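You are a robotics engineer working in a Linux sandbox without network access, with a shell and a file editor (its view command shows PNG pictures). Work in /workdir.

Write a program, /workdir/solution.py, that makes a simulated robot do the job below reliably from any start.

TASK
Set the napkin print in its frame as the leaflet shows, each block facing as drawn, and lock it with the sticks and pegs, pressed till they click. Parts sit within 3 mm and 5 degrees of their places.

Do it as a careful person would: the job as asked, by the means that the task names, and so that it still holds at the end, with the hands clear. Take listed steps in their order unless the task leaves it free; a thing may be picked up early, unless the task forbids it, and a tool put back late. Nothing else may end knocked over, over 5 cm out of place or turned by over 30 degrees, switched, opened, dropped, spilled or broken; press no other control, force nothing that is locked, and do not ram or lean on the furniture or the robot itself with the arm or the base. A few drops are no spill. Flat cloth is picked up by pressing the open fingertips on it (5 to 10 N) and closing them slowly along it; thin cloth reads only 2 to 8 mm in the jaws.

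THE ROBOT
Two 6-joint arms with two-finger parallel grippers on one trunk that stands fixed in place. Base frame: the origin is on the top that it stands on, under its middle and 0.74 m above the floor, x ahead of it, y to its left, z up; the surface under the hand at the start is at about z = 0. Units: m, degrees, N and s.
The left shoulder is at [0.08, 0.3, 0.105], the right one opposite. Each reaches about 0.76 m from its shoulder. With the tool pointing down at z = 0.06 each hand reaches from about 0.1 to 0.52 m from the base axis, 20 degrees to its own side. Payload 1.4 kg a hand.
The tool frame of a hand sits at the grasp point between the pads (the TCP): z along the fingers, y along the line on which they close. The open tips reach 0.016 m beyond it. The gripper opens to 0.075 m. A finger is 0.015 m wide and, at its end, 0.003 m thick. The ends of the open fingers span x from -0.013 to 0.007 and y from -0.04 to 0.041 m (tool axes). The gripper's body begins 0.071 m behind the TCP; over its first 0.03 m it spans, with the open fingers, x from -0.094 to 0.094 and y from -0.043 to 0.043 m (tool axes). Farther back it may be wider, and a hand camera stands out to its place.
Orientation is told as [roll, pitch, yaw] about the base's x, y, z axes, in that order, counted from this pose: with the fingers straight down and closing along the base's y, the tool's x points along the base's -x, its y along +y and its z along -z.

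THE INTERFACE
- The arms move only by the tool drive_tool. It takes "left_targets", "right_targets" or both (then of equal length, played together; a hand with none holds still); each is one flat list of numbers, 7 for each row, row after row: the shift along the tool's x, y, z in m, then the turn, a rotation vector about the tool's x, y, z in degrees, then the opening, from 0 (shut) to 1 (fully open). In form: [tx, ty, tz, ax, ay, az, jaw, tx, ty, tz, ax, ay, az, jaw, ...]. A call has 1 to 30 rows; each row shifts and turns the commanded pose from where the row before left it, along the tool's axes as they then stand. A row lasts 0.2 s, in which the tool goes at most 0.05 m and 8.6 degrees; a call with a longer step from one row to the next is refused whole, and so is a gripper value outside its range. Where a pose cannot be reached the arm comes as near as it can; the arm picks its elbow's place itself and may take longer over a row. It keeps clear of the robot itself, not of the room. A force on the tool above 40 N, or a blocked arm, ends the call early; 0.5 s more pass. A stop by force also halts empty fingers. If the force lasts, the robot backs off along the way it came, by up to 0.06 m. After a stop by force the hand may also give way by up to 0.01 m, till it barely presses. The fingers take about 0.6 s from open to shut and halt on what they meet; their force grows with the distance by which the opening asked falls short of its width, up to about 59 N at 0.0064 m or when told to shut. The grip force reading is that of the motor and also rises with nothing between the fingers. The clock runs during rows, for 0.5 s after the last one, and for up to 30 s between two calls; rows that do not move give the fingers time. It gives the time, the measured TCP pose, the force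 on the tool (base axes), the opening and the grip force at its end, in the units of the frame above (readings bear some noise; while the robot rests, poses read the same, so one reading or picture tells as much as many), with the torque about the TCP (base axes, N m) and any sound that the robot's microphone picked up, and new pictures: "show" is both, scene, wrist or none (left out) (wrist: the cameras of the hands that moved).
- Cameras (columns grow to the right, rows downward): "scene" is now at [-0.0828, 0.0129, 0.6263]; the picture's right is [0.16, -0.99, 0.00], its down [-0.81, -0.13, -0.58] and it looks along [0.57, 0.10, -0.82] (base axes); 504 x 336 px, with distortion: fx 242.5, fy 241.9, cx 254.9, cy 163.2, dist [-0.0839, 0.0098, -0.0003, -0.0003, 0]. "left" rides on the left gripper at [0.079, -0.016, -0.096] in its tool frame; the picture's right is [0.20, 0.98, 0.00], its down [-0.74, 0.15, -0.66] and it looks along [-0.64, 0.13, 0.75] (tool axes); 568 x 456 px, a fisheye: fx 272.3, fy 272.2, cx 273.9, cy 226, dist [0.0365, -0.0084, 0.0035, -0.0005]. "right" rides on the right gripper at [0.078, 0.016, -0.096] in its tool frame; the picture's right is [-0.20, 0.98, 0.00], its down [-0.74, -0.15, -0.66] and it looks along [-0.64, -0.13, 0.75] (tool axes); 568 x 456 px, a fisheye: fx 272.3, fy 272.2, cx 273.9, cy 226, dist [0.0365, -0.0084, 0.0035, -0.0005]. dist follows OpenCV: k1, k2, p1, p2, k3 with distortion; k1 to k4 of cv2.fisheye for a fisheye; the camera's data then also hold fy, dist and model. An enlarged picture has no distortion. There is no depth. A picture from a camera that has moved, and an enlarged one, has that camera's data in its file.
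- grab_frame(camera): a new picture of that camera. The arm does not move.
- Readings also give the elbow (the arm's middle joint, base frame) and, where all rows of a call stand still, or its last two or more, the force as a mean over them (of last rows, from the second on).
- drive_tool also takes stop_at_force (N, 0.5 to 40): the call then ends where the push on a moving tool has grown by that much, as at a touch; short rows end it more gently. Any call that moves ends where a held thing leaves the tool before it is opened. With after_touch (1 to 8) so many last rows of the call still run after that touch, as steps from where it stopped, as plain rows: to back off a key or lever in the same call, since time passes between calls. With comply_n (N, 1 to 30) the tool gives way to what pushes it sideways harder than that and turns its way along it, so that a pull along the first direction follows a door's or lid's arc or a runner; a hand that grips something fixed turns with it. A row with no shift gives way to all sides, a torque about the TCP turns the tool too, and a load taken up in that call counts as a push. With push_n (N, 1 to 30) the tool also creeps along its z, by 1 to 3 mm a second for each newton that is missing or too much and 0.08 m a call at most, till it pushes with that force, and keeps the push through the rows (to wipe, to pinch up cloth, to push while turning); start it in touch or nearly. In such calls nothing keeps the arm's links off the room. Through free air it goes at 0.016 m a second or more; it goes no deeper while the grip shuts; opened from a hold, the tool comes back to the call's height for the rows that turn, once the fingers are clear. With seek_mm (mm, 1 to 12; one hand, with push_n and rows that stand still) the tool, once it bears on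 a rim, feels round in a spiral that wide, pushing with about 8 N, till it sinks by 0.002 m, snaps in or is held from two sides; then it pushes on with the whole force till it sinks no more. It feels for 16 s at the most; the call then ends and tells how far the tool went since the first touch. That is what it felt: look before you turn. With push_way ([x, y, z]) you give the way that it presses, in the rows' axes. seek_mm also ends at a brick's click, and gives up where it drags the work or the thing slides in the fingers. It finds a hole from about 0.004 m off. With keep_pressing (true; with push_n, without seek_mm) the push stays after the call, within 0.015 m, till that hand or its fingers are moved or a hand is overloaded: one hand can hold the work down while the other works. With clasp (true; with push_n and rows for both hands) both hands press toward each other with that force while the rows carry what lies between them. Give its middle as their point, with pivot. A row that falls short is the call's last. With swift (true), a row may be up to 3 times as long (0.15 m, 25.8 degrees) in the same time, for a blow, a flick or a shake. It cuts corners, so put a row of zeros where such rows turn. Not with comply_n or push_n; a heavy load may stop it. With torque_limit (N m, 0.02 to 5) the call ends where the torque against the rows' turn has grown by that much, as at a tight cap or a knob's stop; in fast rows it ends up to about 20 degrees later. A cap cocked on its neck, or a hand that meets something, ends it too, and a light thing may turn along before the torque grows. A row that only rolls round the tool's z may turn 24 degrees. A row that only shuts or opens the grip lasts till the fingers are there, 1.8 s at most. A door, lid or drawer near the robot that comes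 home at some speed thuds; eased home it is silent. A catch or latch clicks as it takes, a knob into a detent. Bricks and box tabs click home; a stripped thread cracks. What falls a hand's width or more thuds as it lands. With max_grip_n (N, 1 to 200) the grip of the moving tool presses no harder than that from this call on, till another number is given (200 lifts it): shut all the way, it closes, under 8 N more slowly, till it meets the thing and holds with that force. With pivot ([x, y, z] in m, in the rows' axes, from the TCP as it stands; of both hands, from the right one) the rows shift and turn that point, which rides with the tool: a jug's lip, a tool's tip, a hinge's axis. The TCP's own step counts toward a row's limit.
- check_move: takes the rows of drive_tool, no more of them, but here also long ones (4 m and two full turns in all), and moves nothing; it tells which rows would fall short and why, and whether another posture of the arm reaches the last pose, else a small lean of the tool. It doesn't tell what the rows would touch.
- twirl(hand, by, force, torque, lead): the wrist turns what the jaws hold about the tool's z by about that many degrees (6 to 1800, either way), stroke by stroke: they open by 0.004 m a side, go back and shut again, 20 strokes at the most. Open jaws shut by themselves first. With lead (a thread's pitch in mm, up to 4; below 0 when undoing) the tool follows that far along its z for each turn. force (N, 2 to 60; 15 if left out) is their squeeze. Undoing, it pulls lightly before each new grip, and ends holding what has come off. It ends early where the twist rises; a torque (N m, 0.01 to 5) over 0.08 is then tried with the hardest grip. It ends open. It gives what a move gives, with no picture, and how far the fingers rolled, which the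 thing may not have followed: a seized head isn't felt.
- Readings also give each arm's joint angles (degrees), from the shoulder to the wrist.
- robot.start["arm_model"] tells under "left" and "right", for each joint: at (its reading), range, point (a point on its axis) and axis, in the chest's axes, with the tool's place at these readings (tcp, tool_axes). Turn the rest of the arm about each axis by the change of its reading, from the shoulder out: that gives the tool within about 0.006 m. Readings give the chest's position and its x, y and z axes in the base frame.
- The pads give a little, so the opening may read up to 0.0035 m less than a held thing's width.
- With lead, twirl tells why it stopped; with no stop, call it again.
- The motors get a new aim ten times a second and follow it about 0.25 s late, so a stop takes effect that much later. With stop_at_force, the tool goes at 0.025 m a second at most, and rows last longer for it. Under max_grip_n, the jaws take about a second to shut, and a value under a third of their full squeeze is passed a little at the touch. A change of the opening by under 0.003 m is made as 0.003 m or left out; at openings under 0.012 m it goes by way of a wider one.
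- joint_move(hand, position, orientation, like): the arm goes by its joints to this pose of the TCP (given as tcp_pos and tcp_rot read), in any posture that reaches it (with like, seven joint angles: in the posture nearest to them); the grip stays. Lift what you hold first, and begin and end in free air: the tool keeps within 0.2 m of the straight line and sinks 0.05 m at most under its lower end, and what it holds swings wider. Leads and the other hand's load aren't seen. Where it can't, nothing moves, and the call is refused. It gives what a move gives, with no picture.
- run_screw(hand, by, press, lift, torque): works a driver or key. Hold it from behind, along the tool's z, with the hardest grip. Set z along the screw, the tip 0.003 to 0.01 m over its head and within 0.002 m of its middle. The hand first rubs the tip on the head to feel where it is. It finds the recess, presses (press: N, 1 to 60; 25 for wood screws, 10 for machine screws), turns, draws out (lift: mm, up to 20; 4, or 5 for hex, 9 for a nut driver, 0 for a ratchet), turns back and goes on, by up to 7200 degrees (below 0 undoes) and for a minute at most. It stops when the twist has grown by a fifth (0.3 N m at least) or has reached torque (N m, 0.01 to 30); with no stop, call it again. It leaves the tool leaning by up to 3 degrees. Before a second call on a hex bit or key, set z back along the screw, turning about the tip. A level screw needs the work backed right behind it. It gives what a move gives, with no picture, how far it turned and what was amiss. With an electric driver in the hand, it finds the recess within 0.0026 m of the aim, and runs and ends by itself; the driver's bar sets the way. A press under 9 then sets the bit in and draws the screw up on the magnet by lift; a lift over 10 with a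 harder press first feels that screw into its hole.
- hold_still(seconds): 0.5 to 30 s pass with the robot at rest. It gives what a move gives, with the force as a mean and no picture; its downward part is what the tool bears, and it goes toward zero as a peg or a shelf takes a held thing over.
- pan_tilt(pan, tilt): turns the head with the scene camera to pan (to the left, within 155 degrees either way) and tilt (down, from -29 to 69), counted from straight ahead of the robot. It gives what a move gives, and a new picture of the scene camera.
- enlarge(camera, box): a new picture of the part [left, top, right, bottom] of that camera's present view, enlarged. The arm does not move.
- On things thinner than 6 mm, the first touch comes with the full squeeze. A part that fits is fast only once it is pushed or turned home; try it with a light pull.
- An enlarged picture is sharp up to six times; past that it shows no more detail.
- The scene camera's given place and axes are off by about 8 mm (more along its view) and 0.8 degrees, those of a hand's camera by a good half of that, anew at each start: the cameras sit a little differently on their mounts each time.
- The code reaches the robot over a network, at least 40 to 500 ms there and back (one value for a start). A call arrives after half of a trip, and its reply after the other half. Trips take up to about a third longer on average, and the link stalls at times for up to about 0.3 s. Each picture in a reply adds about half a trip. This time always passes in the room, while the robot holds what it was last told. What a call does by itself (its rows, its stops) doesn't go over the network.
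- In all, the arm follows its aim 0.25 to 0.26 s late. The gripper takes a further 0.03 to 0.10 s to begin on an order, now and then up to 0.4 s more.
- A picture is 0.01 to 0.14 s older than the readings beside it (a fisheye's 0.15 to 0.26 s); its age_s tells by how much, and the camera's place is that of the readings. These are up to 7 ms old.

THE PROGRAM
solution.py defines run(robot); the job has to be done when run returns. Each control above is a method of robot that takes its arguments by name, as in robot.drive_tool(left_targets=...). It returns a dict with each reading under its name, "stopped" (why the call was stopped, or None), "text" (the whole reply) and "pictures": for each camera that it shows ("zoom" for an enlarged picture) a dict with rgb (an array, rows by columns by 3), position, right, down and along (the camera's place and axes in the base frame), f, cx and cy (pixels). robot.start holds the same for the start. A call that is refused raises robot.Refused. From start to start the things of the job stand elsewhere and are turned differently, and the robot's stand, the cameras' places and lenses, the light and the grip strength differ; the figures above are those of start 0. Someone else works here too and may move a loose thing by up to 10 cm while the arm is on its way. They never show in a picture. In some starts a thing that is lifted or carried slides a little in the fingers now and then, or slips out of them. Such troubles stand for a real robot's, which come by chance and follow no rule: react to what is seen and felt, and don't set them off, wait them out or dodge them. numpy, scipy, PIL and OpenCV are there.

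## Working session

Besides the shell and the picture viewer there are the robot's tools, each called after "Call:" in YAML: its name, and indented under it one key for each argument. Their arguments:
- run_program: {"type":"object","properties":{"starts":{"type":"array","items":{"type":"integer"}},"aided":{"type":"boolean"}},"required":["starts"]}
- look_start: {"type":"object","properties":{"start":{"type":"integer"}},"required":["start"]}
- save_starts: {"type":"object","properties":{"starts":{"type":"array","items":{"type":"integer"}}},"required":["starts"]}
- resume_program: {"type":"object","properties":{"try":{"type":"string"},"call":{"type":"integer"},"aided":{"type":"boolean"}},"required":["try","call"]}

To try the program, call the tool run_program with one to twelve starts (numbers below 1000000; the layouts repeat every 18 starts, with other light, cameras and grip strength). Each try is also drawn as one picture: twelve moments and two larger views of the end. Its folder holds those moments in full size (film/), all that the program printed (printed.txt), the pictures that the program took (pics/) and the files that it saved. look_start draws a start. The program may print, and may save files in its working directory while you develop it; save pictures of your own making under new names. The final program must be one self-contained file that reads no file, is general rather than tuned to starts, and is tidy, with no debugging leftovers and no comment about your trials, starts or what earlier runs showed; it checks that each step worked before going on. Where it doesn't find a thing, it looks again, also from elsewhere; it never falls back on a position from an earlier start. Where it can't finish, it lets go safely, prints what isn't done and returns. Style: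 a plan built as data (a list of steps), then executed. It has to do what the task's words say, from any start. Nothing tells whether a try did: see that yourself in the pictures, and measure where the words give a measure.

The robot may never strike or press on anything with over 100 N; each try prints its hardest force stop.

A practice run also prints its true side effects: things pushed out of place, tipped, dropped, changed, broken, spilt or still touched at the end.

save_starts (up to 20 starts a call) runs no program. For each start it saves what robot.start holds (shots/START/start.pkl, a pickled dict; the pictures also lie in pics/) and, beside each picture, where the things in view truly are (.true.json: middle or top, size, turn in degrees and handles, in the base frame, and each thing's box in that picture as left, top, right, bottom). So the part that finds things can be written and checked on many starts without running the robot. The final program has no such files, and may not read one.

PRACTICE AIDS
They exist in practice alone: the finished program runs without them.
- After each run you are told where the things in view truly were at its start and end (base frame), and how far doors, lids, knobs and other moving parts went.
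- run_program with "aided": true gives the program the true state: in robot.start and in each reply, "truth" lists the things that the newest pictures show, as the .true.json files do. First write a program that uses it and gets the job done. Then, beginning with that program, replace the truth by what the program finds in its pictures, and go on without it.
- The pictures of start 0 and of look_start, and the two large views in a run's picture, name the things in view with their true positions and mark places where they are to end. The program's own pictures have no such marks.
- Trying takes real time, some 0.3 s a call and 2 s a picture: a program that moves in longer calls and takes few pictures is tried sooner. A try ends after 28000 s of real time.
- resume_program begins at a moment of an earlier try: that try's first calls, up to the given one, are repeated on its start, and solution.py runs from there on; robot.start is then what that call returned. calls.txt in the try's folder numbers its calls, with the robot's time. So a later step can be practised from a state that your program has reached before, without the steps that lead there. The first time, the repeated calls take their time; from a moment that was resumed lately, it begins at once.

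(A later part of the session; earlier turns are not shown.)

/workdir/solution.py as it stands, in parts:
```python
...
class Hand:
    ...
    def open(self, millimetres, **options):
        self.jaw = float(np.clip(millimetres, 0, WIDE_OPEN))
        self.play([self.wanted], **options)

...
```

View /workdir/dev/ends049.png

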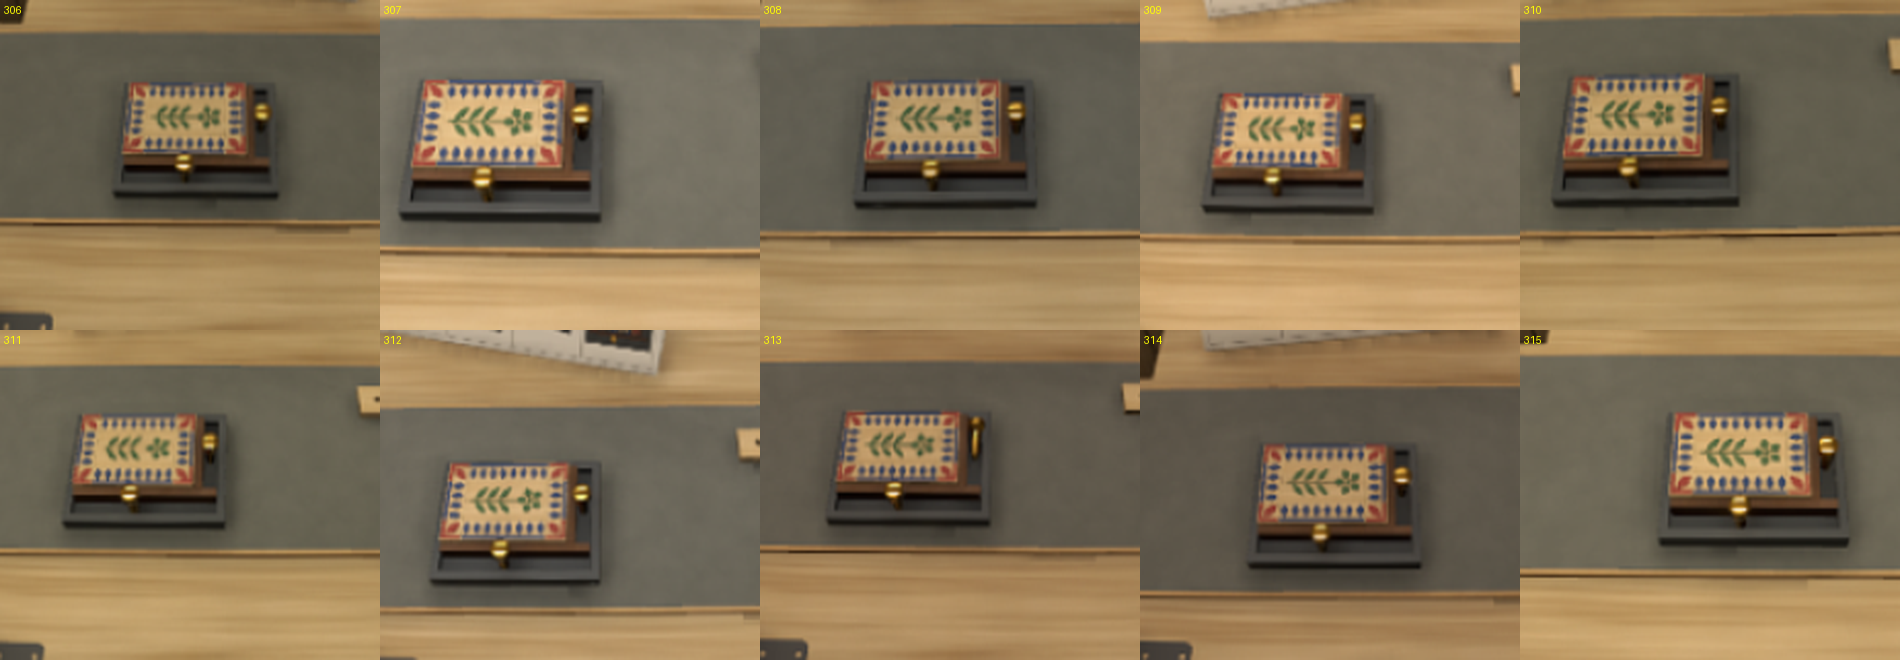

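```bash
cd /workdir; sed -n 1830,2256p solution.py
```

```text
            raise Trouble(f"the {hand.side} hand's camera does not find the frame")
        hand.calibrated, shifts = True, [each.calibration.base() for each in self.hands]
        self.world.robot = [solid.moved(T) for solid, T in zip(ROBOT_STAND, [np.mean(shifts, 0), *shifts])]

    def look_at(self, point, facing):
        """A hand camera's glance at a point, from as near to the direction `facing` as the arms allow."""
        ways = [turn(yaw * Z) @ turn(lean * Y) @ DOWN for yaw in range(0, 360, 20) for lean in (-30, -15, 0, 15, 30)]
        tools = [pose(point, R) @ pose((back, 0, -75)) for R in ways for back in (0, 50)]
        squarely = unit(carry(np.array(tools), [self.hands[0].mount[:3, 3]])[:, 0] - point) @ facing
        hand, best = self.choose(tools, np.where(squarely > 0.3, -4 * squarely, np.inf), WIDE_OPEN, 10, "look")
        self.travel(hand, tools[best])
        return self.world.glance(hand)

    def look_for(self, kind):
        """Searches the table anew, with the head and then with the hands, until a loose part of a kind turns up."""
        def found():
            return any(part.kind == kind and part.step is None for part in self.world.parts)

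        for pan in (0, 20, -20):
            self.survey(pan)
            if found():
                return
        for y, x in itertools.product(range(-480, 481, 120), (150, 0, -170)):
            with contextlib.suppress(Trouble):
                glance = self.look_at(carry(self.world.board, (x, y, 20)), Z)
                find_parts(self.world, glance, Search(glance))
            if found():
                return
        raise Defeat(f"no {kind} is to be found")


class Job(Arms):
    """The skills, from carrying one part to setting the whole print."""

    GRIP = 55

    # Taking and leaving.

    def pick(self, part, hop):
        """Takes a part as planned; returns False if the plan turns out not to fit."""
        hand, planned, wide = hop.hand, part.pose, min(hop.width + 24, WIDE_OPEN)
        if not self.claim(hand, wide, part.pose @ hop.grasp, hop.release @ hop.grasp):
            return False
        self.travel(hand, part.pose @ hop.grasp @ pose(-50 * Z))
        for opening, back in ((wide, 22), (hop.width + Route.PICK_GAP, 0)):
            glance = self.world.glance(hand)
            if self.world.examine(glance, part) < SEEN:
                raise Trouble(f"the {part.kind} is not where it was")
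            distance, rotation = apart(part.pose, planned)
            if distance > 6 or rotation > 8:
                hand.shun(planned @ hop.grasp, 0.2 if glance.match else 1.0)
                return False
            hand.jaw = opening
            hand.settle(part.pose @ hop.grasp @ pose(-back * Z))
        hand.open(0, max_grip_n=self.GRIP)
        if not hop.width - 4.5 < hand.width < hop.width + 2:
            raise Trouble(f"the grip on the {part.kind} reads {hand.width:.1f} mm")
        expected = inv(hop.grasp)
        hand.held, hand.taken_at = part, part.pose
        hand.grip = pose((inv(hand.tool) @ part.pose)[:3, 3] * [1, 0, 1] + expected[1, 3] * Y, expected)
        return True

    def check_grip(self, hand):
        """Looks at the frame and at the part in the fingers, and corrects both the arm and the grip by that.

        A stick is seen along its length, which tells little of its tilt, so it has to show a slide very clearly.
        """
        glance, part = self.world.glance(hand), hand.held
        tool, is_stick = glance.camera @ inv(hand.mount), "stick" in part.kind

        def sighting(shift=0 * X, spin=0, slack=2.5):
            start = tool @ turned(shifted(hand.grip, shift), spin * Y, TIP * Z)
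            return self.world.locate(glance, part, start, (slack, 0.4, slack), (0.8, 1.6 * slack, 0.8), axes=tool[:3, :3])

        found = sighting(slack={"long stick": 0.8, "short stick": 1.8}.get(part.kind, 2.5))
        if found.match < 0.68:
            slides = itertools.product((0 * X, 6 * X, -6 * X, 5 * Z, -5 * Z), (0, -10, 10))
            other = max((sighting(*slide) for slide in slides), key=by_match)
            found = other if other.match > max(found.match + 0.12, 0.8 * is_stick) else found
        if found.match < (0.25 if is_stick else 0.45):
            raise Trouble(f"the {part.kind} has slipped")
        hand.grip, part.pose = inv(tool) @ found.pose, found.pose
        return found.match

    def let_go(self, hand, rest, gap, away):
        hand.held.pose, hand.held = rest, None
        hand.open(hand.width + 1 + Route.RELEASE_GAP)
        if gap > Route.RELEASE_GAP:
            hand.open(hand.width + gap - Route.RELEASE_GAP)
        hand.move(shifted(hand.goal, away), step=8)

    def put_down(self, hand, release, rest):
        part = hand.held
        self.travel(hand, shifted(release, 20 * Z) @ inv(hand.grip))
        self.check_grip(hand)
        hand.settle(shifted(release, 1 * Z) @ inv(hand.grip))
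        hand.move(shifted(release, -1.5 * Z) @ inv(hand.grip), step=2)
        self.let_go(hand, rest, 14, -45 * hand.goal[:3, 2])
        if self.world.examine(self.world.glance(hand), part) < SEEN:
            raise Trouble(f"the {part.kind} does not lie where it was put")

    def sweep(self, part):
        """Pushes a part that no hand can take out into the open with the shut fingertips."""
        world, middle = self.world, part.pose[:3, 3]
        outline, ground = carry(part.pose, part.shape.skin), world.ground(middle)
        others = [solid for solid in world.obstacles(but=part) if solid.corners[:, 2].max() > outline[:, 2].min() + 3]
        leanings = [turn(lean * turn(a * Z) @ X) for lean in (15, 30, 45, 55) for a in range(0, 360, 45)]
        attitudes = [R @ turn(yaw * Z) @ DOWN for R in (np.eye(3), *leanings) for yaw in range(0, 360, 30)]
        tools, costs, strokes = [], [], []
        for way in turn(np.outer(range(0, 360, 15), Z)) @ X:
            shifts = np.outer(np.arange(0, 81, 5), way)
            room = clearance(outline + shifts[:, None], others, 25.0)
            free = np.logical_and.accumulate((room > min(room[0], 8) - 0.5) & world.within_bounds((middle + shifts) * [1, 1, 0]))
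            elbow_room = clearance((middle + shifts)[:, None], world.robot + world.furniture(), 110.0)
            gains = free * (room + elbow_room / 2 + np.minimum(np.linalg.norm(middle + shifts, axis=1), 350) / 10)
            if gains[best := gains.argmax()] > gains[0] + 5:
                tip = middle * [1, 1, 0] + ((outline - middle) @ way).min() * way + (ground + min(8, middle[2] - ground)) * Z
                for aside in (0, 6, -6):
                    tools += [pose(tip - 9 * way + aside * np.cross(Z, way), R) @ pose(-TIP * Z) for R in attitudes]
                    costs += [abs(aside) / 12 - gains[best] / 15] * len(attitudes)
                    strokes += [shifts[best] + 6 * way] * len(attitudes)
        halfway, ends = ([shifted(T, share * stroke) for T, stroke in zip(tools, strokes)] for share in (0.4, 1))
        hand, best = self.choose(tools, costs, 0, 2, f"take the {part.kind}", (halfway, ends))
        self.travel(hand, tools[best] @ pose(-35 * Z))
        world.glance(hand)
        hand.settle(tools[best])
        hand.move(ends[best], shifted(ends[best], -5 * unit(strokes[best])), step=4)
        self.survey()

    def recover(self):
        """Puts back what is still held, frees the fingers, and looks over the table."""
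        if hand := self.busy:
            hand.relax()
            if hand.held and hand.width > 5:
                with contextlib.suppress(Trouble):
                    self.fly(hand, shifted(hand.taken_at, Z) @ inv(hand.grip))
                hand.held.pose = hand.tool @ hand.grip
            hand.held = None
            if hand.jaw == 0 and hand.width > 3:
                hand.open(hand.width + 6)
            self.park()
        if self.world:
            self.survey()

    # Setting parts in the frame.

    def packed(self, step):
        """A part's place as the parts already set allow it."""
        T, half = step.pose, np.abs(step.pose[:3, :3]) @ SHAPES[step.kind].half
        for part in self.world.parts:
            if part.step not in (None, step) and part.kind != "peg":
                due, now = (carry(P, part.shape.corners) for P in (part.step.pose, inv(self.world.frame) @ part.pose))
                beyond = due.min(0) - step.pose[:3, 3] - half
                beside = np.abs(due.mean(0) - step.pose[:3, 3]) - half - np.ptp(due, axis=0) / 2
                for axis in (0, 1):
                    if abs(beyond[axis]) < 2 and beside[1 - axis] < 2:
                        T[axis, 3] = min(T[axis, 3], now[:, axis].min() - half[axis])
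        return T

    def goals(self, step):
        """Where a part may be let go: at its place, or a finger's breadth short of it."""
        if step.kind == "peg":
            return [Drop(self.world.frame @ step.pose @ pose(axes=turn(yaw * Z))) for yaw in range(0, 360, 15)]
        place = self.packed(step)
        gaps = {"long stick": [(7, 0), (9, 0)], "short stick": [(0, 8.5), (0, 10)]}.get(step.kind, [(0, 0), (8, 0), (0, 8)])
        return [Drop(self.world.frame @ shifted(place, (-x, -y, 0)) @ pose(axes=R), None, (x + y) / 10)
                for x, y in gaps for R in step.likenesses()]

    def lower_block(self, step, hand, release):
        """Lowers a block or a stick a little clear of its neighbours and slides it up to them."""
        frame = self.world.frame
        free = np.abs((inv(frame) @ release)[:2, 3] - self.packed(step)[:2, 3]) < 4
        slide = frame[:3, :2] @ free
        entry = shifted(release, -3.5 * slide)
        self.come_down(hand, entry, 27, 2)
        path = [shifted(entry, 1.2 * Z), shifted(release, 1.2 * Z + 2.5 * slide), shifted(release, -1.5 * Z + slide)]
        hand.move(*[T @ inv(hand.grip) for T in path], step=2)

    def lower_long_stick(self, step, hand, release):
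        """The stick just fits between the walls: one end goes in first, up to its wall, and then the other."""
        for way in (self.world.frame[:3, 1], -self.world.frame[:3, 1]):
            entry = turned(shifted(release, 11 * (Z - way)), 7 * np.cross(Z, way))
            self.come_down(hand, entry, 27, 3)
            path = [shifted(entry, 2 * Z + 19 * way), shifted(release, 8 * way + Z), shifted(release, 5 * way - 2 * Z), shifted(release, -2 * Z)]
            hand.move(*[T @ inv(hand.grip) for T in path], step=2)
            if hand.height_over(release) < 3.2:
                return
        raise Trouble(f"the {step.name} does not go down between the walls")

    def sight_peg(self, hand, height_known=False):
        """Corrects the grip by the scene camera, since the hand's own camera tells the peg's distance only roughly."""
        part = hand.held
        part.pose = T = hand.tool @ hand.grip
        glance, sight = self.close_up(hand), unit((T - hand.tool @ hand.mount)[:3, 3])
        axes, doubt, starts = turn(swing(Z, sight)), (0.8, 0.8, 4), np.outer(range(-6, 7, 2), sight)
        if height_known:
            axes, doubt, starts = np.eye(3), (2, 2, 0.2), 1.5 * np.array([0 * X, X, -X, Y, -Y])
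        found = max((self.world.locate(glance, part, shifted(T, start), doubt, 1.5, (5, 3), axes, T) for start in starts),
                    key=by_match)
        if found.match > 0.42 and glance.match > 0.4:
            hand.grip = inv(hand.tool) @ found.pose
        return found.match

    def lower_peg(self, step, hand, release):
        """Touches the floor beside the hole, takes aim from there, and feels for the hole with the peg's pilot, and presses."""
        toward = self.world.frame[:3, :3] @ -nearest_axis((step.x, step.y, 0))
        along = np.cross(Z, toward)

        def at(inward, aside, up):
            return shifted(release, inward * toward + aside * along + up * Z) @ inv(hand.grip)

        def borne_down(T):
            hand.bear(-12 * Z, hand.posture(T), tremble=True)
            return hand.tool[2, 3]

        self.travel(hand, at(-6, 0, 32), tremble=True)
        self.check_grip(hand)
        hand.settle(at(-6, 0, 27))
        self.sight_peg(hand)
        hand.move(at(-5, 8, 22), at(-2.2, 8, 19), step=4)
        hand.settle(at(-2.2, 8, 13))
        hand.move(at(-2.2, 8, 1), step=2)
        if not 2 < hand.height_over(release) < 12:
            raise Trouble(f"the {step.name} does not touch the floor where it should")
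        touching = shifted(hand.tool, -Z)
        floor = borne_down(touching)
        hand.bear(-2 * Z, hand.posture(touching))
        hand.grip = inv(hand.tool) @ shifted(hand.tool @ hand.grip, (PILOT - hand.height_over(release)) * Z)
        self.sight_peg(hand, height_known=True)
        rise = [touching, shifted(touching, 4 * Z)]
        spots = [(2.3 * x + 1.15 * (y % 2), 2.0 * y) for x, y in itertools.product(range(-2, 3), range(-2, 3))]
        for x, y in sorted(spots, key=lambda spot: math.hypot(spot[0] + 0.5, 1.3 * spot[1]))[:14]:
            inward, aside = np.array([toward, along]) @ self.world.frame[:3, :2] @ (x, y)
            hand.move(*rise, step=3)
            hand.settle(at(inward, aside, PILOT + 3))
            hand.move(at(inward, aside, PILOT - 1), step=2)
            rise = [hand.goal, at(inward - 2, aside, PILOT + 3)]
            if borne_down(hand.goal) < floor - 0.9 or hand.clicked:
                hand.press(rise[0])
                return
        hand.move(*rise, at(-2.5, 0, PILOT + 5), step=3)
        raise Trouble(f"the {step.name} does not find its hole")

    def come_down(self, hand, entry, high, low):
        """Brings the held part down over a pose, correcting by a look at two heights."""
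        self.travel(hand, shifted(entry, (high + 2) * Z) @ inv(hand.grip), tremble=True)
        self.check_grip(hand)
        hand.settle(shifted(entry, high * Z) @ inv(hand.grip))
        hand.settle(shifted(entry, low * Z) @ inv(hand.grip))
        self.check_grip(hand)

    def set_in(self, step, hand, release):
        part, hand.heard = hand.held, ""
        try:
            {"peg": self.lower_peg, "long stick": self.lower_long_stick}.get(step.kind, self.lower_block)(step, hand, release)
        except Trouble:
            if not hand.clicked:
                raise
            hand.relax()
        part.locked = step.kind == "peg" and hand.clicked
        rest = shifted(release, 3 * Z * (not part.locked)) if step.kind == "peg" else self.world.rested(part.kind, hand.tool @ hand.grip)
        self.let_go(hand, rest, Route.RELEASE_GAP, 30 * Z)
        part.step, part.pushes = step, 0
        if step.kind != "peg":
            self.check_place(hand, part, step)
        elif not part.locked:
            raise Trouble(f"the {step.name} does not click")

    def check_place(self, hand, part, step):
        part.step = None
        if self.world.examine(self.world.glance(hand), part) < SEEN or not self.belongs(part, step):
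            raise Trouble(f"the {step.name} is not in its place")
        part.step = step

    def misfit(self, part, step):
        """How far a part is from a step's place: x, y, z and the angle."""
        now, due = inv(self.world.frame) @ part.pose, step.pose
        rotation = min(apart(now, due @ pose(axes=R))[1] for R in step.likenesses())
        return np.append(now[:3, 3] - due[:3, 3], angle(now[:3, 2], Z) if step.kind == "peg" else rotation)

    def belongs(self, part, step):
        """Whether a part stands so near a step's place that pushing or pressing will bring it home."""
        x, y, z, rotation = self.misfit(part, step)
        if step.kind == "peg":
            return math.hypot(x, y) < 7 and z < 6.5 and rotation < 22
        return -22 < x < 3 and -22 < y < 3 and max(x, y) > -14 and z < 2.5 and rotation < 18

    def pushable(self, part, axis):
        """Whether the fingers have room behind a part, with no loose part against it and no peg in yet."""
        world, way = self.world, self.world.frame[:3, axis]
        behind = part.pose[:3, 3] - (np.ptp(carry(part.pose, part.shape.corners) @ way) / 2 + 8) * way
        loose = [solid for other in world.parts if other.step is None for solid in other.solids()]
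        return (clearance(behind[None, None], world.part_solids(part))[0] > 7 and clearance(carry(part.pose[None], part.shape.skin), loose)[0] > 5
                and not any(other.kind == "peg" and other.step for other in world.parts))

    def push(self, part, axis):
        """Pushes a part home along one of the frame's axes with the shut fingertips."""
        frame, way = self.world.frame, self.world.frame[:3, axis]
        across, place = np.cross(Z, way), frame @ part.step.pose
        rear, home = ((carry(T, part.shape.corners) @ way).min() for T in (part.pose, place))
        touch = part.pose[:3, 3] * [1, 1, 0] + (rear - 3 - part.pose[:3, 3] @ way) * way
        if part.kind == "long stick":
            touch += HOLES[0, 1] * frame[:3, 1]
        tools, costs = [], []
        for height, side, roll, lean, gap in itertools.product((5, 11.5), (1, -1), (12, 22), range(-30, 31, 10), (3, 1.8)):
            axes = turn(-roll * across) @ turn(lean * way) @ np.column_stack([side * across, side * way, -Z])
            tip = touch + (BOARD_TOP + FLOOR + height + 6 * abs(math.sin(math.radians(lean)))) * Z
            tools.append(pose(tip - gap * way - TIP * axes[:, 2], axes))
            costs.append(height / 12 - gap / 10)
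        part.pushes += 1
        hand, best = self.choose(tools, costs, 0, 1.2, f"push the {part.step.name}")
        start = tools[best]
        self.travel(hand, shifted(start, 24 * Z), tremble=True)
        self.world.glance(hand)
        hand.settle(start)
        end = shifted(start, (home - 3 - carry(start, TIP * Z) @ way) * way)
        hand.move(end, step=2)
        hand.bear((5 if "stick" in part.kind else 2) * way)
        hand.play(hand.swing_to(hand.wanted, hand.posture(shifted(hand.tool, -2 * way)), 6))
        hand.move(shifted(hand.goal, 30 * Z - 3 * way), step=8)
        part.pose = shifted(pose(part.pose[:3, 3], nearest_like(part.pose, place)), -self.misfit(part, part.step)[axis] * way)
        self.check_place(hand, part, part.step)

    def press(self, part):
        """Takes a peg that stands loose in its hole by the head and presses it until it clicks."""
        home = self.world.frame @ part.step.pose
        ways = [turn(yaw * Z) @ turn(lean * Y) @ DOWN for yaw in range(0, 360, 15) for lean in (0, -10, -20)]
        tools = [pose(carry(home, 15 * Z), R) @ pose(-TIP * Z) for R in ways]
        hand, best = self.choose(tools, np.zeros(len(ways)), 34, 1, f"press the {part.step.name}")
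        hand.heard, seated = "", tools[best]
        self.travel(hand, shifted(seated, 35 * Z), tremble=True)
        self.world.glance(hand)
        hand.settle(shifted(seated, 3 * Z))
        hand.open(0, max_grip_n=self.GRIP)
        if hand.width > 15:
            hand.press(hand.tool)
        part.locked = hand.clicked
        hand.open(34)
        hand.move(shifted(hand.goal, 35 * Z), step=8)
        if not part.locked:
            hand.shun(seated, 0.4)
            raise Trouble(f"the {part.step.name} does not click")
        part.pose = home

    # Working through the plan.

    def fetch(self, step):
        """Carries a part for a step one leg of its way to the frame."""
        loose = [part for part in self.world.parts if part.kind == step.kind and part.step is None]
        for part in loose:
            if self.belongs(part, step):
                part.step = step
                return
        if not loose:
            return self.look_for(step.kind)
        goals = self.goals(step)
        hops = [(hop, part) for part in loose if (hop := Route(self.world, self.hands, part, goals).first_hop())]
        if not hops:
            return self.sweep(loose[0])
        hop, part = min(hops, key=lambda option: option[0].cost - 10 * self.world.in_frame(option[1].pose[:3, 3]))
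        if not part.ink_known and part.looks < 4:
            part.looks += 1
            with contextlib.suppress(Trouble):
                return self.world.examine(self.look_at(part.pose[:3, 3], part.pose[:3, 2]), part)
        taking = part.pose @ hop.grasp
        try:
            if self.pick(part, hop):
                if hop.rest is None:
                    self.set_in(step, hop.hand, hop.release)
                else:
                    self.put_down(hop.hand, hop.release, hop.rest)
        except Trouble:
            hop.hand.shun(taking, 0.8)
            raise

    def next_action(self, step):
        """What a step still needs, as a function to call; None once it is done."""
        part = self.world.part_for(step)
        if part is None:
            return lambda: self.fetch(step)
        if step.kind == "peg":
            return None if part.locked else lambda: self.press(part)
        short = -self.misfit(part, step)[:2] * {"short stick": [0.3, 1], "long stick": [1, 0]}.get(step.kind, 1)
        axes = [axis for axis in np.argsort(-short) if short[axis] >= (0.9 if "stick" in step.kind else 2.8) and self.pushable(part, axis)]
        return functools.partial(self.push, part, axes[0]) if axes and part.pushes < 3 else None

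    def is_done(self, step):
        part = self.world.part_for(step)
        return part is not None and (part.locked if step.kind == "peg" else np.all(np.abs(self.misfit(part, step)) < (3, 3, 3, 5)))

    def agenda(self, plan):
        """All that is still to be done, as functions to call, in their order."""
        if self.world is None:
            yield self.first_look
        yield from (functools.partial(self.calibrate, hand) for hand in self.hands if not hand.calibrated)
        yield from filter(None, map(self.next_action, plan))

    def work(self, plan):
        troubles, upset = collections.Counter(), False
        for _ in range(150):
            action = self.recover if upset else next(self.agenda(plan), None)
            if action is None:
                return
            try:
                action()
                upset = False
            except (Trouble, self.robot.Refused) as trouble:
                troubles[str(trouble)] += 1
                if troubles.total() > 20 or troubles[str(trouble)] > 5:
                    break
                print(f"Trying again: {trouble}.")
                upset = True
        raise Defeat("too many attempts have failed")


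def run(robot):
    job = Job(robot)
    try:
        job.work(PLAN)
    except Defeat as reason:
        print(f"Stopping, as {reason}.")
    for _ in range(3):
        with contextlib.suppress(Trouble, robot.Refused):
            job.recover()
            break
    left = [step.name for step in PLAN if job.world is None or not job.is_done(step)]
    print(f"Not done: {', '.join(left)}." if left else "The print is set and locked.")
```

```bash
cd /workdir; python3 - <<'E'
from PIL import Image, ImageDraw
import glob,os
R='/workdir/runs/049_start313/pics/'
names=[n for n in sorted(os.listdir(R),key=lambda n:int(n.split('_')[0])) if n.endswith('.png') and 784<=int(n.split('_')[0])<=935]
print(names)
pick=[n for n in names if int(n.split('_')[0]) in (789,797,804,814,900)]+[n for n in names if n.endswith(('right.png','left.png')) and int(n.split('_')[0])>900][:1]
W=Image.new('RGB',(3*600,2*480))
for i,n in enumerate(pick[:6]):
    im=Image.open(R+n).convert('RGB'); im.thumbnail((600,480)); ImageDraw.Draw(im).text((4,4),n,fill=(255,255,0)); W.paste(im,((i%3)*600,(i//3)*480))
W.save('/workdir/dev/peg313.png')
E
for s in 306 307 308 309 310 311 312 313 314 315; do cmp -s solution.py runs/049_start$s/solution.py && echo -n "same "; done; echo; python3 -c "import ast;ast.parse(open('/workdir/solution.py').read());print('parses')"; sed -n 1,30p solution.py
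```

```text
['784_right.png', '789_right.png', '797_right.png', '804_zoom.png', '814_zoom.png', '900_scene.png', '901_zoom.png', '902_zoom.png', '903_zoom.png', '904_zoom.png', '905_zoom.png', '906_zoom.png', '907_zoom.png', '908_zoom.png', '913_left.png', '922_scene.png', '923_zoom.png', '924_zoom.png', '925_zoom.png', '926_zoom.png', '927_zoom.png', '928_zoom.png', '929_zoom.png', '930_zoom.png', '934_left.png']
same same same same same same same same same same 
parses
"""Sets the napkin print in its frame and locks it.

PLAN lists the parts with their places, and Job works through it. The head's camera finds the parts by their edges.
Each hand's camera keeps its arm calibrated against the frame and checks every grip and every placing. A part that
cannot be carried straight to its place is laid down on the way and taken anew.
"""
import collections
import contextlib
import copy
import functools
import itertools
import math
from dataclasses import dataclass

import cv2
import numpy as np
from scipy.spatial import ConvexHull
from scipy.spatial.transform import Rotation

# Lengths are in millimetres and angles in degrees; poses are 4 x 4 matrices.
X, Y, Z = np.eye(3)
DOWN = np.diag([-1.0, 1.0, -1.0])


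def unit(v):
    v = np.asarray(v, float)
    return v / (np.linalg.norm(v, axis=-1, keepdims=True) + 1e-12)


def turn(vector):
```

View /workdir/dev/peg313.png

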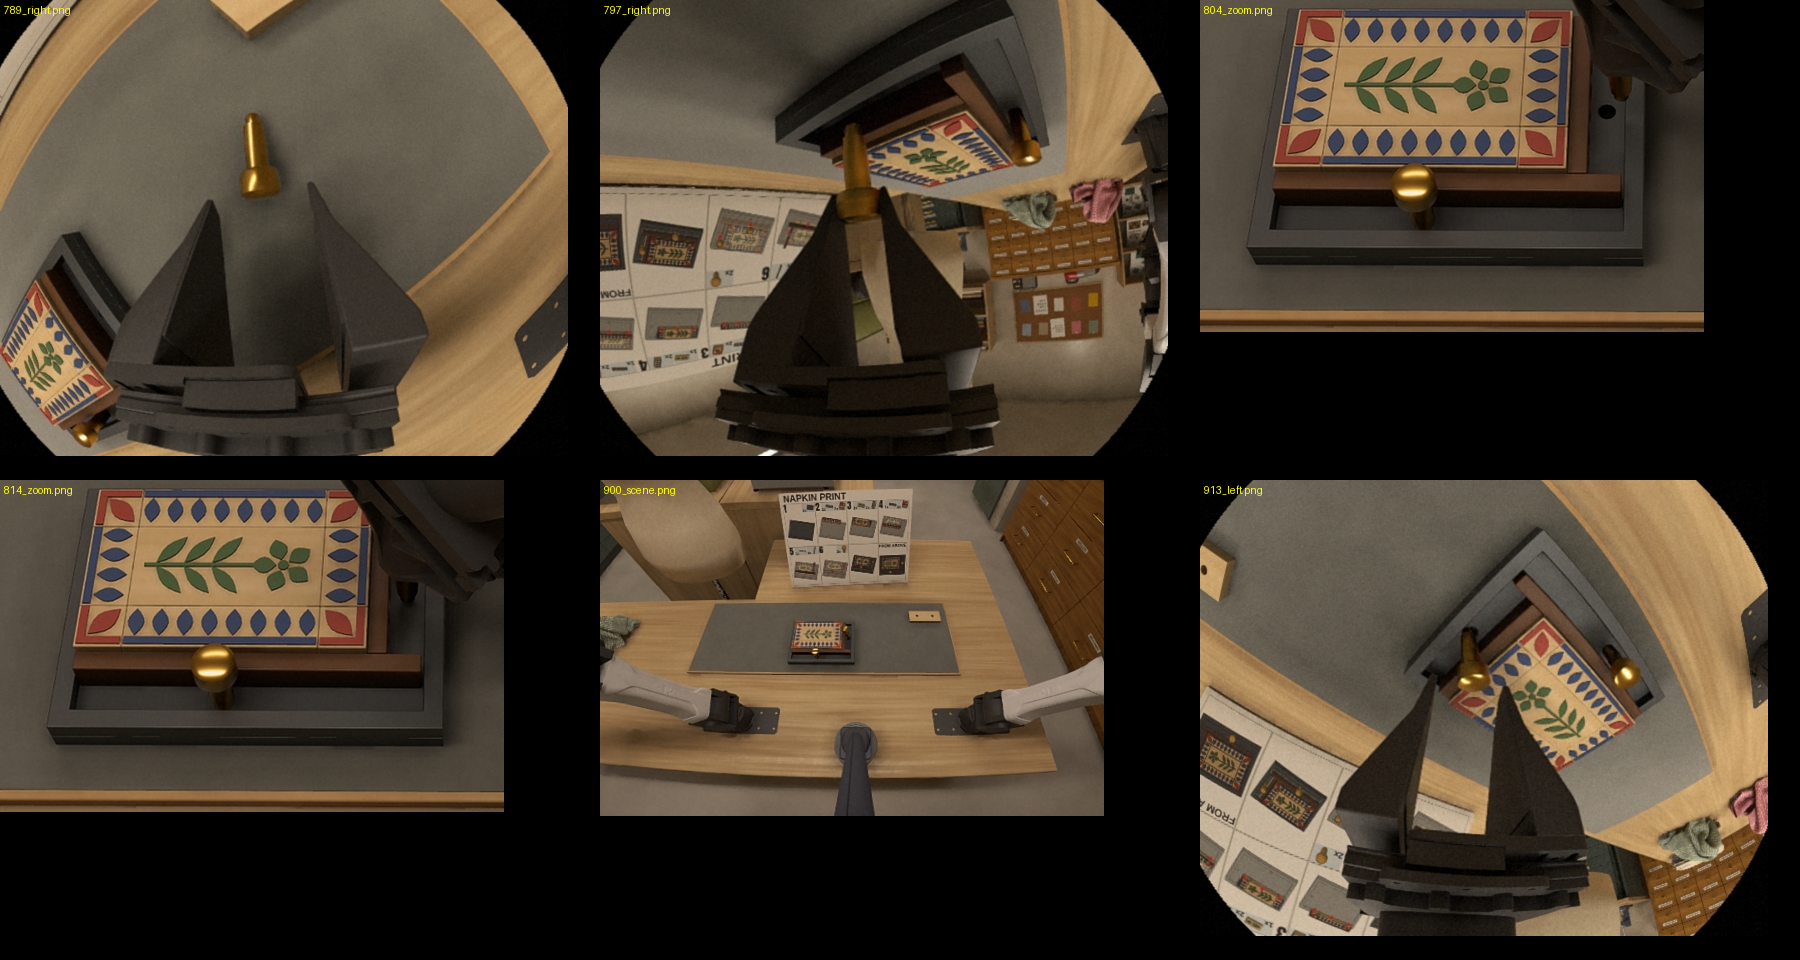

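```bash
cd /workdir; python3 - <<'E'
import numpy as np
# true end positions (mm) as reported by run 049: corners x4, long x2, short x2, flower, long stick, short stick, pegs x2
E={
306:((290,50),[(268,4,30),(339,124,30),(268,124,30),(339,4,30),(268,64,30),(339,64,30),(304,123,30),(304,4,30),(304,64,30),(251,50,27),(304,-13,27),(238,63,35),(302,-27,36)]),
307:((290,100),[(268,54,30),(268,174,30),(340,174,30),(340,54,30),(268,114,30),(340,114,30),(304,174,30),(304,54,30),(304,114,30),(251,100,27),(304,38,27),(303,24,35),(238,113,35)]),
308:((290,50),[(268,124,30),(268,4,30),(340,124,30),(339,4,30),(268,64,30),(339,64,30),(304,4,30),(304,124,30),(304,64,30),(251,50,27),(304,-12,27),(238,63,35),(303,-25,35)]),
309:((290,100),[(268,174,30),(268,54,30),(340,54,30),(340,173,30),(268,114,30),(340,114,30),(304,173,30),(304,54,30),(304,114,30),(251,100,27),(304,37,27),(239,113,35),(303,24,35)]),
310:((290,100),[(340,54,30),(268,173,30),(268,54,30),(340,173,30),(340,114,30),(268,114,30),(304,173,30),(304,54,30),(304,114,30),(251,100,27),(304,37,27),(303,24,35),(238,113,35)]),
311:((290,100),[(268,54,30),(268,174,30),(339,54,30),(339,174,30),(339,114,30),(268,114,30),(304,174,30),(304,54,30),(304,114,30),(251,100,27),(304,37,27),(238,113,35),(303,24,35)]),
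312:((240,100),[(218,54,30),(289,54,30),(218,174,30),(290,174,30),(290,114,30),(218,114,30),(254,54,30),(254,174,30),(254,114,30),(201,101,27),(254,38,27),(254,25,35),(189,113,35)]),
313:((290,100),[(269,173,30),(268,54,30),(340,174,30),(340,54,30),(269,114,30),(340,114,30),(304,174,30),(304,54,30),(304,114,30),(251,100,27),(304,38,27),(239,113,35),(320,23,30)]),
314:((240,50),[(218,123,30),(290,123,30),(218,4,30),(289,4,30),(218,64,30),(289,64,30),(254,123,30),(253,4,30),(254,64,30),(201,49,27),(254,-13,27),(188,63,35),(253,-26,35)]),
315:((290,0),[(339,74,30),(268,74,30),(268,-46,30),(339,-46,30),(339,14,30),(268,14,30),(304,-46,30),(304,74,30),(304,14,30),(251,0,27),(304,-62,27),(238,13,35),(303,-76,35)])}
due=np.array([(x,y,30) for x in(-22,14,50) for y in(74,14,-46)]+[(-39,0,27),(14,-63,27),(-52,13,35),(13,-76,35)],float)
for s,(f,p) in E.items():
    p=np.array(p,float)-(*f,0); print(s, round(np.linalg.norm(p[:,None]-due,axis=2).min(1).max(),1),'mm worst')
E
```

```text
306 1.7 mm worst
307 1.0 mm worst
308 1.0 mm worst
309 1.0 mm worst
310 1.0 mm worst
311 1.0 mm worst
312 1.4 mm worst
313 17.7 mm worst
314 1.0 mm worst
315 1.0 mm worst
```

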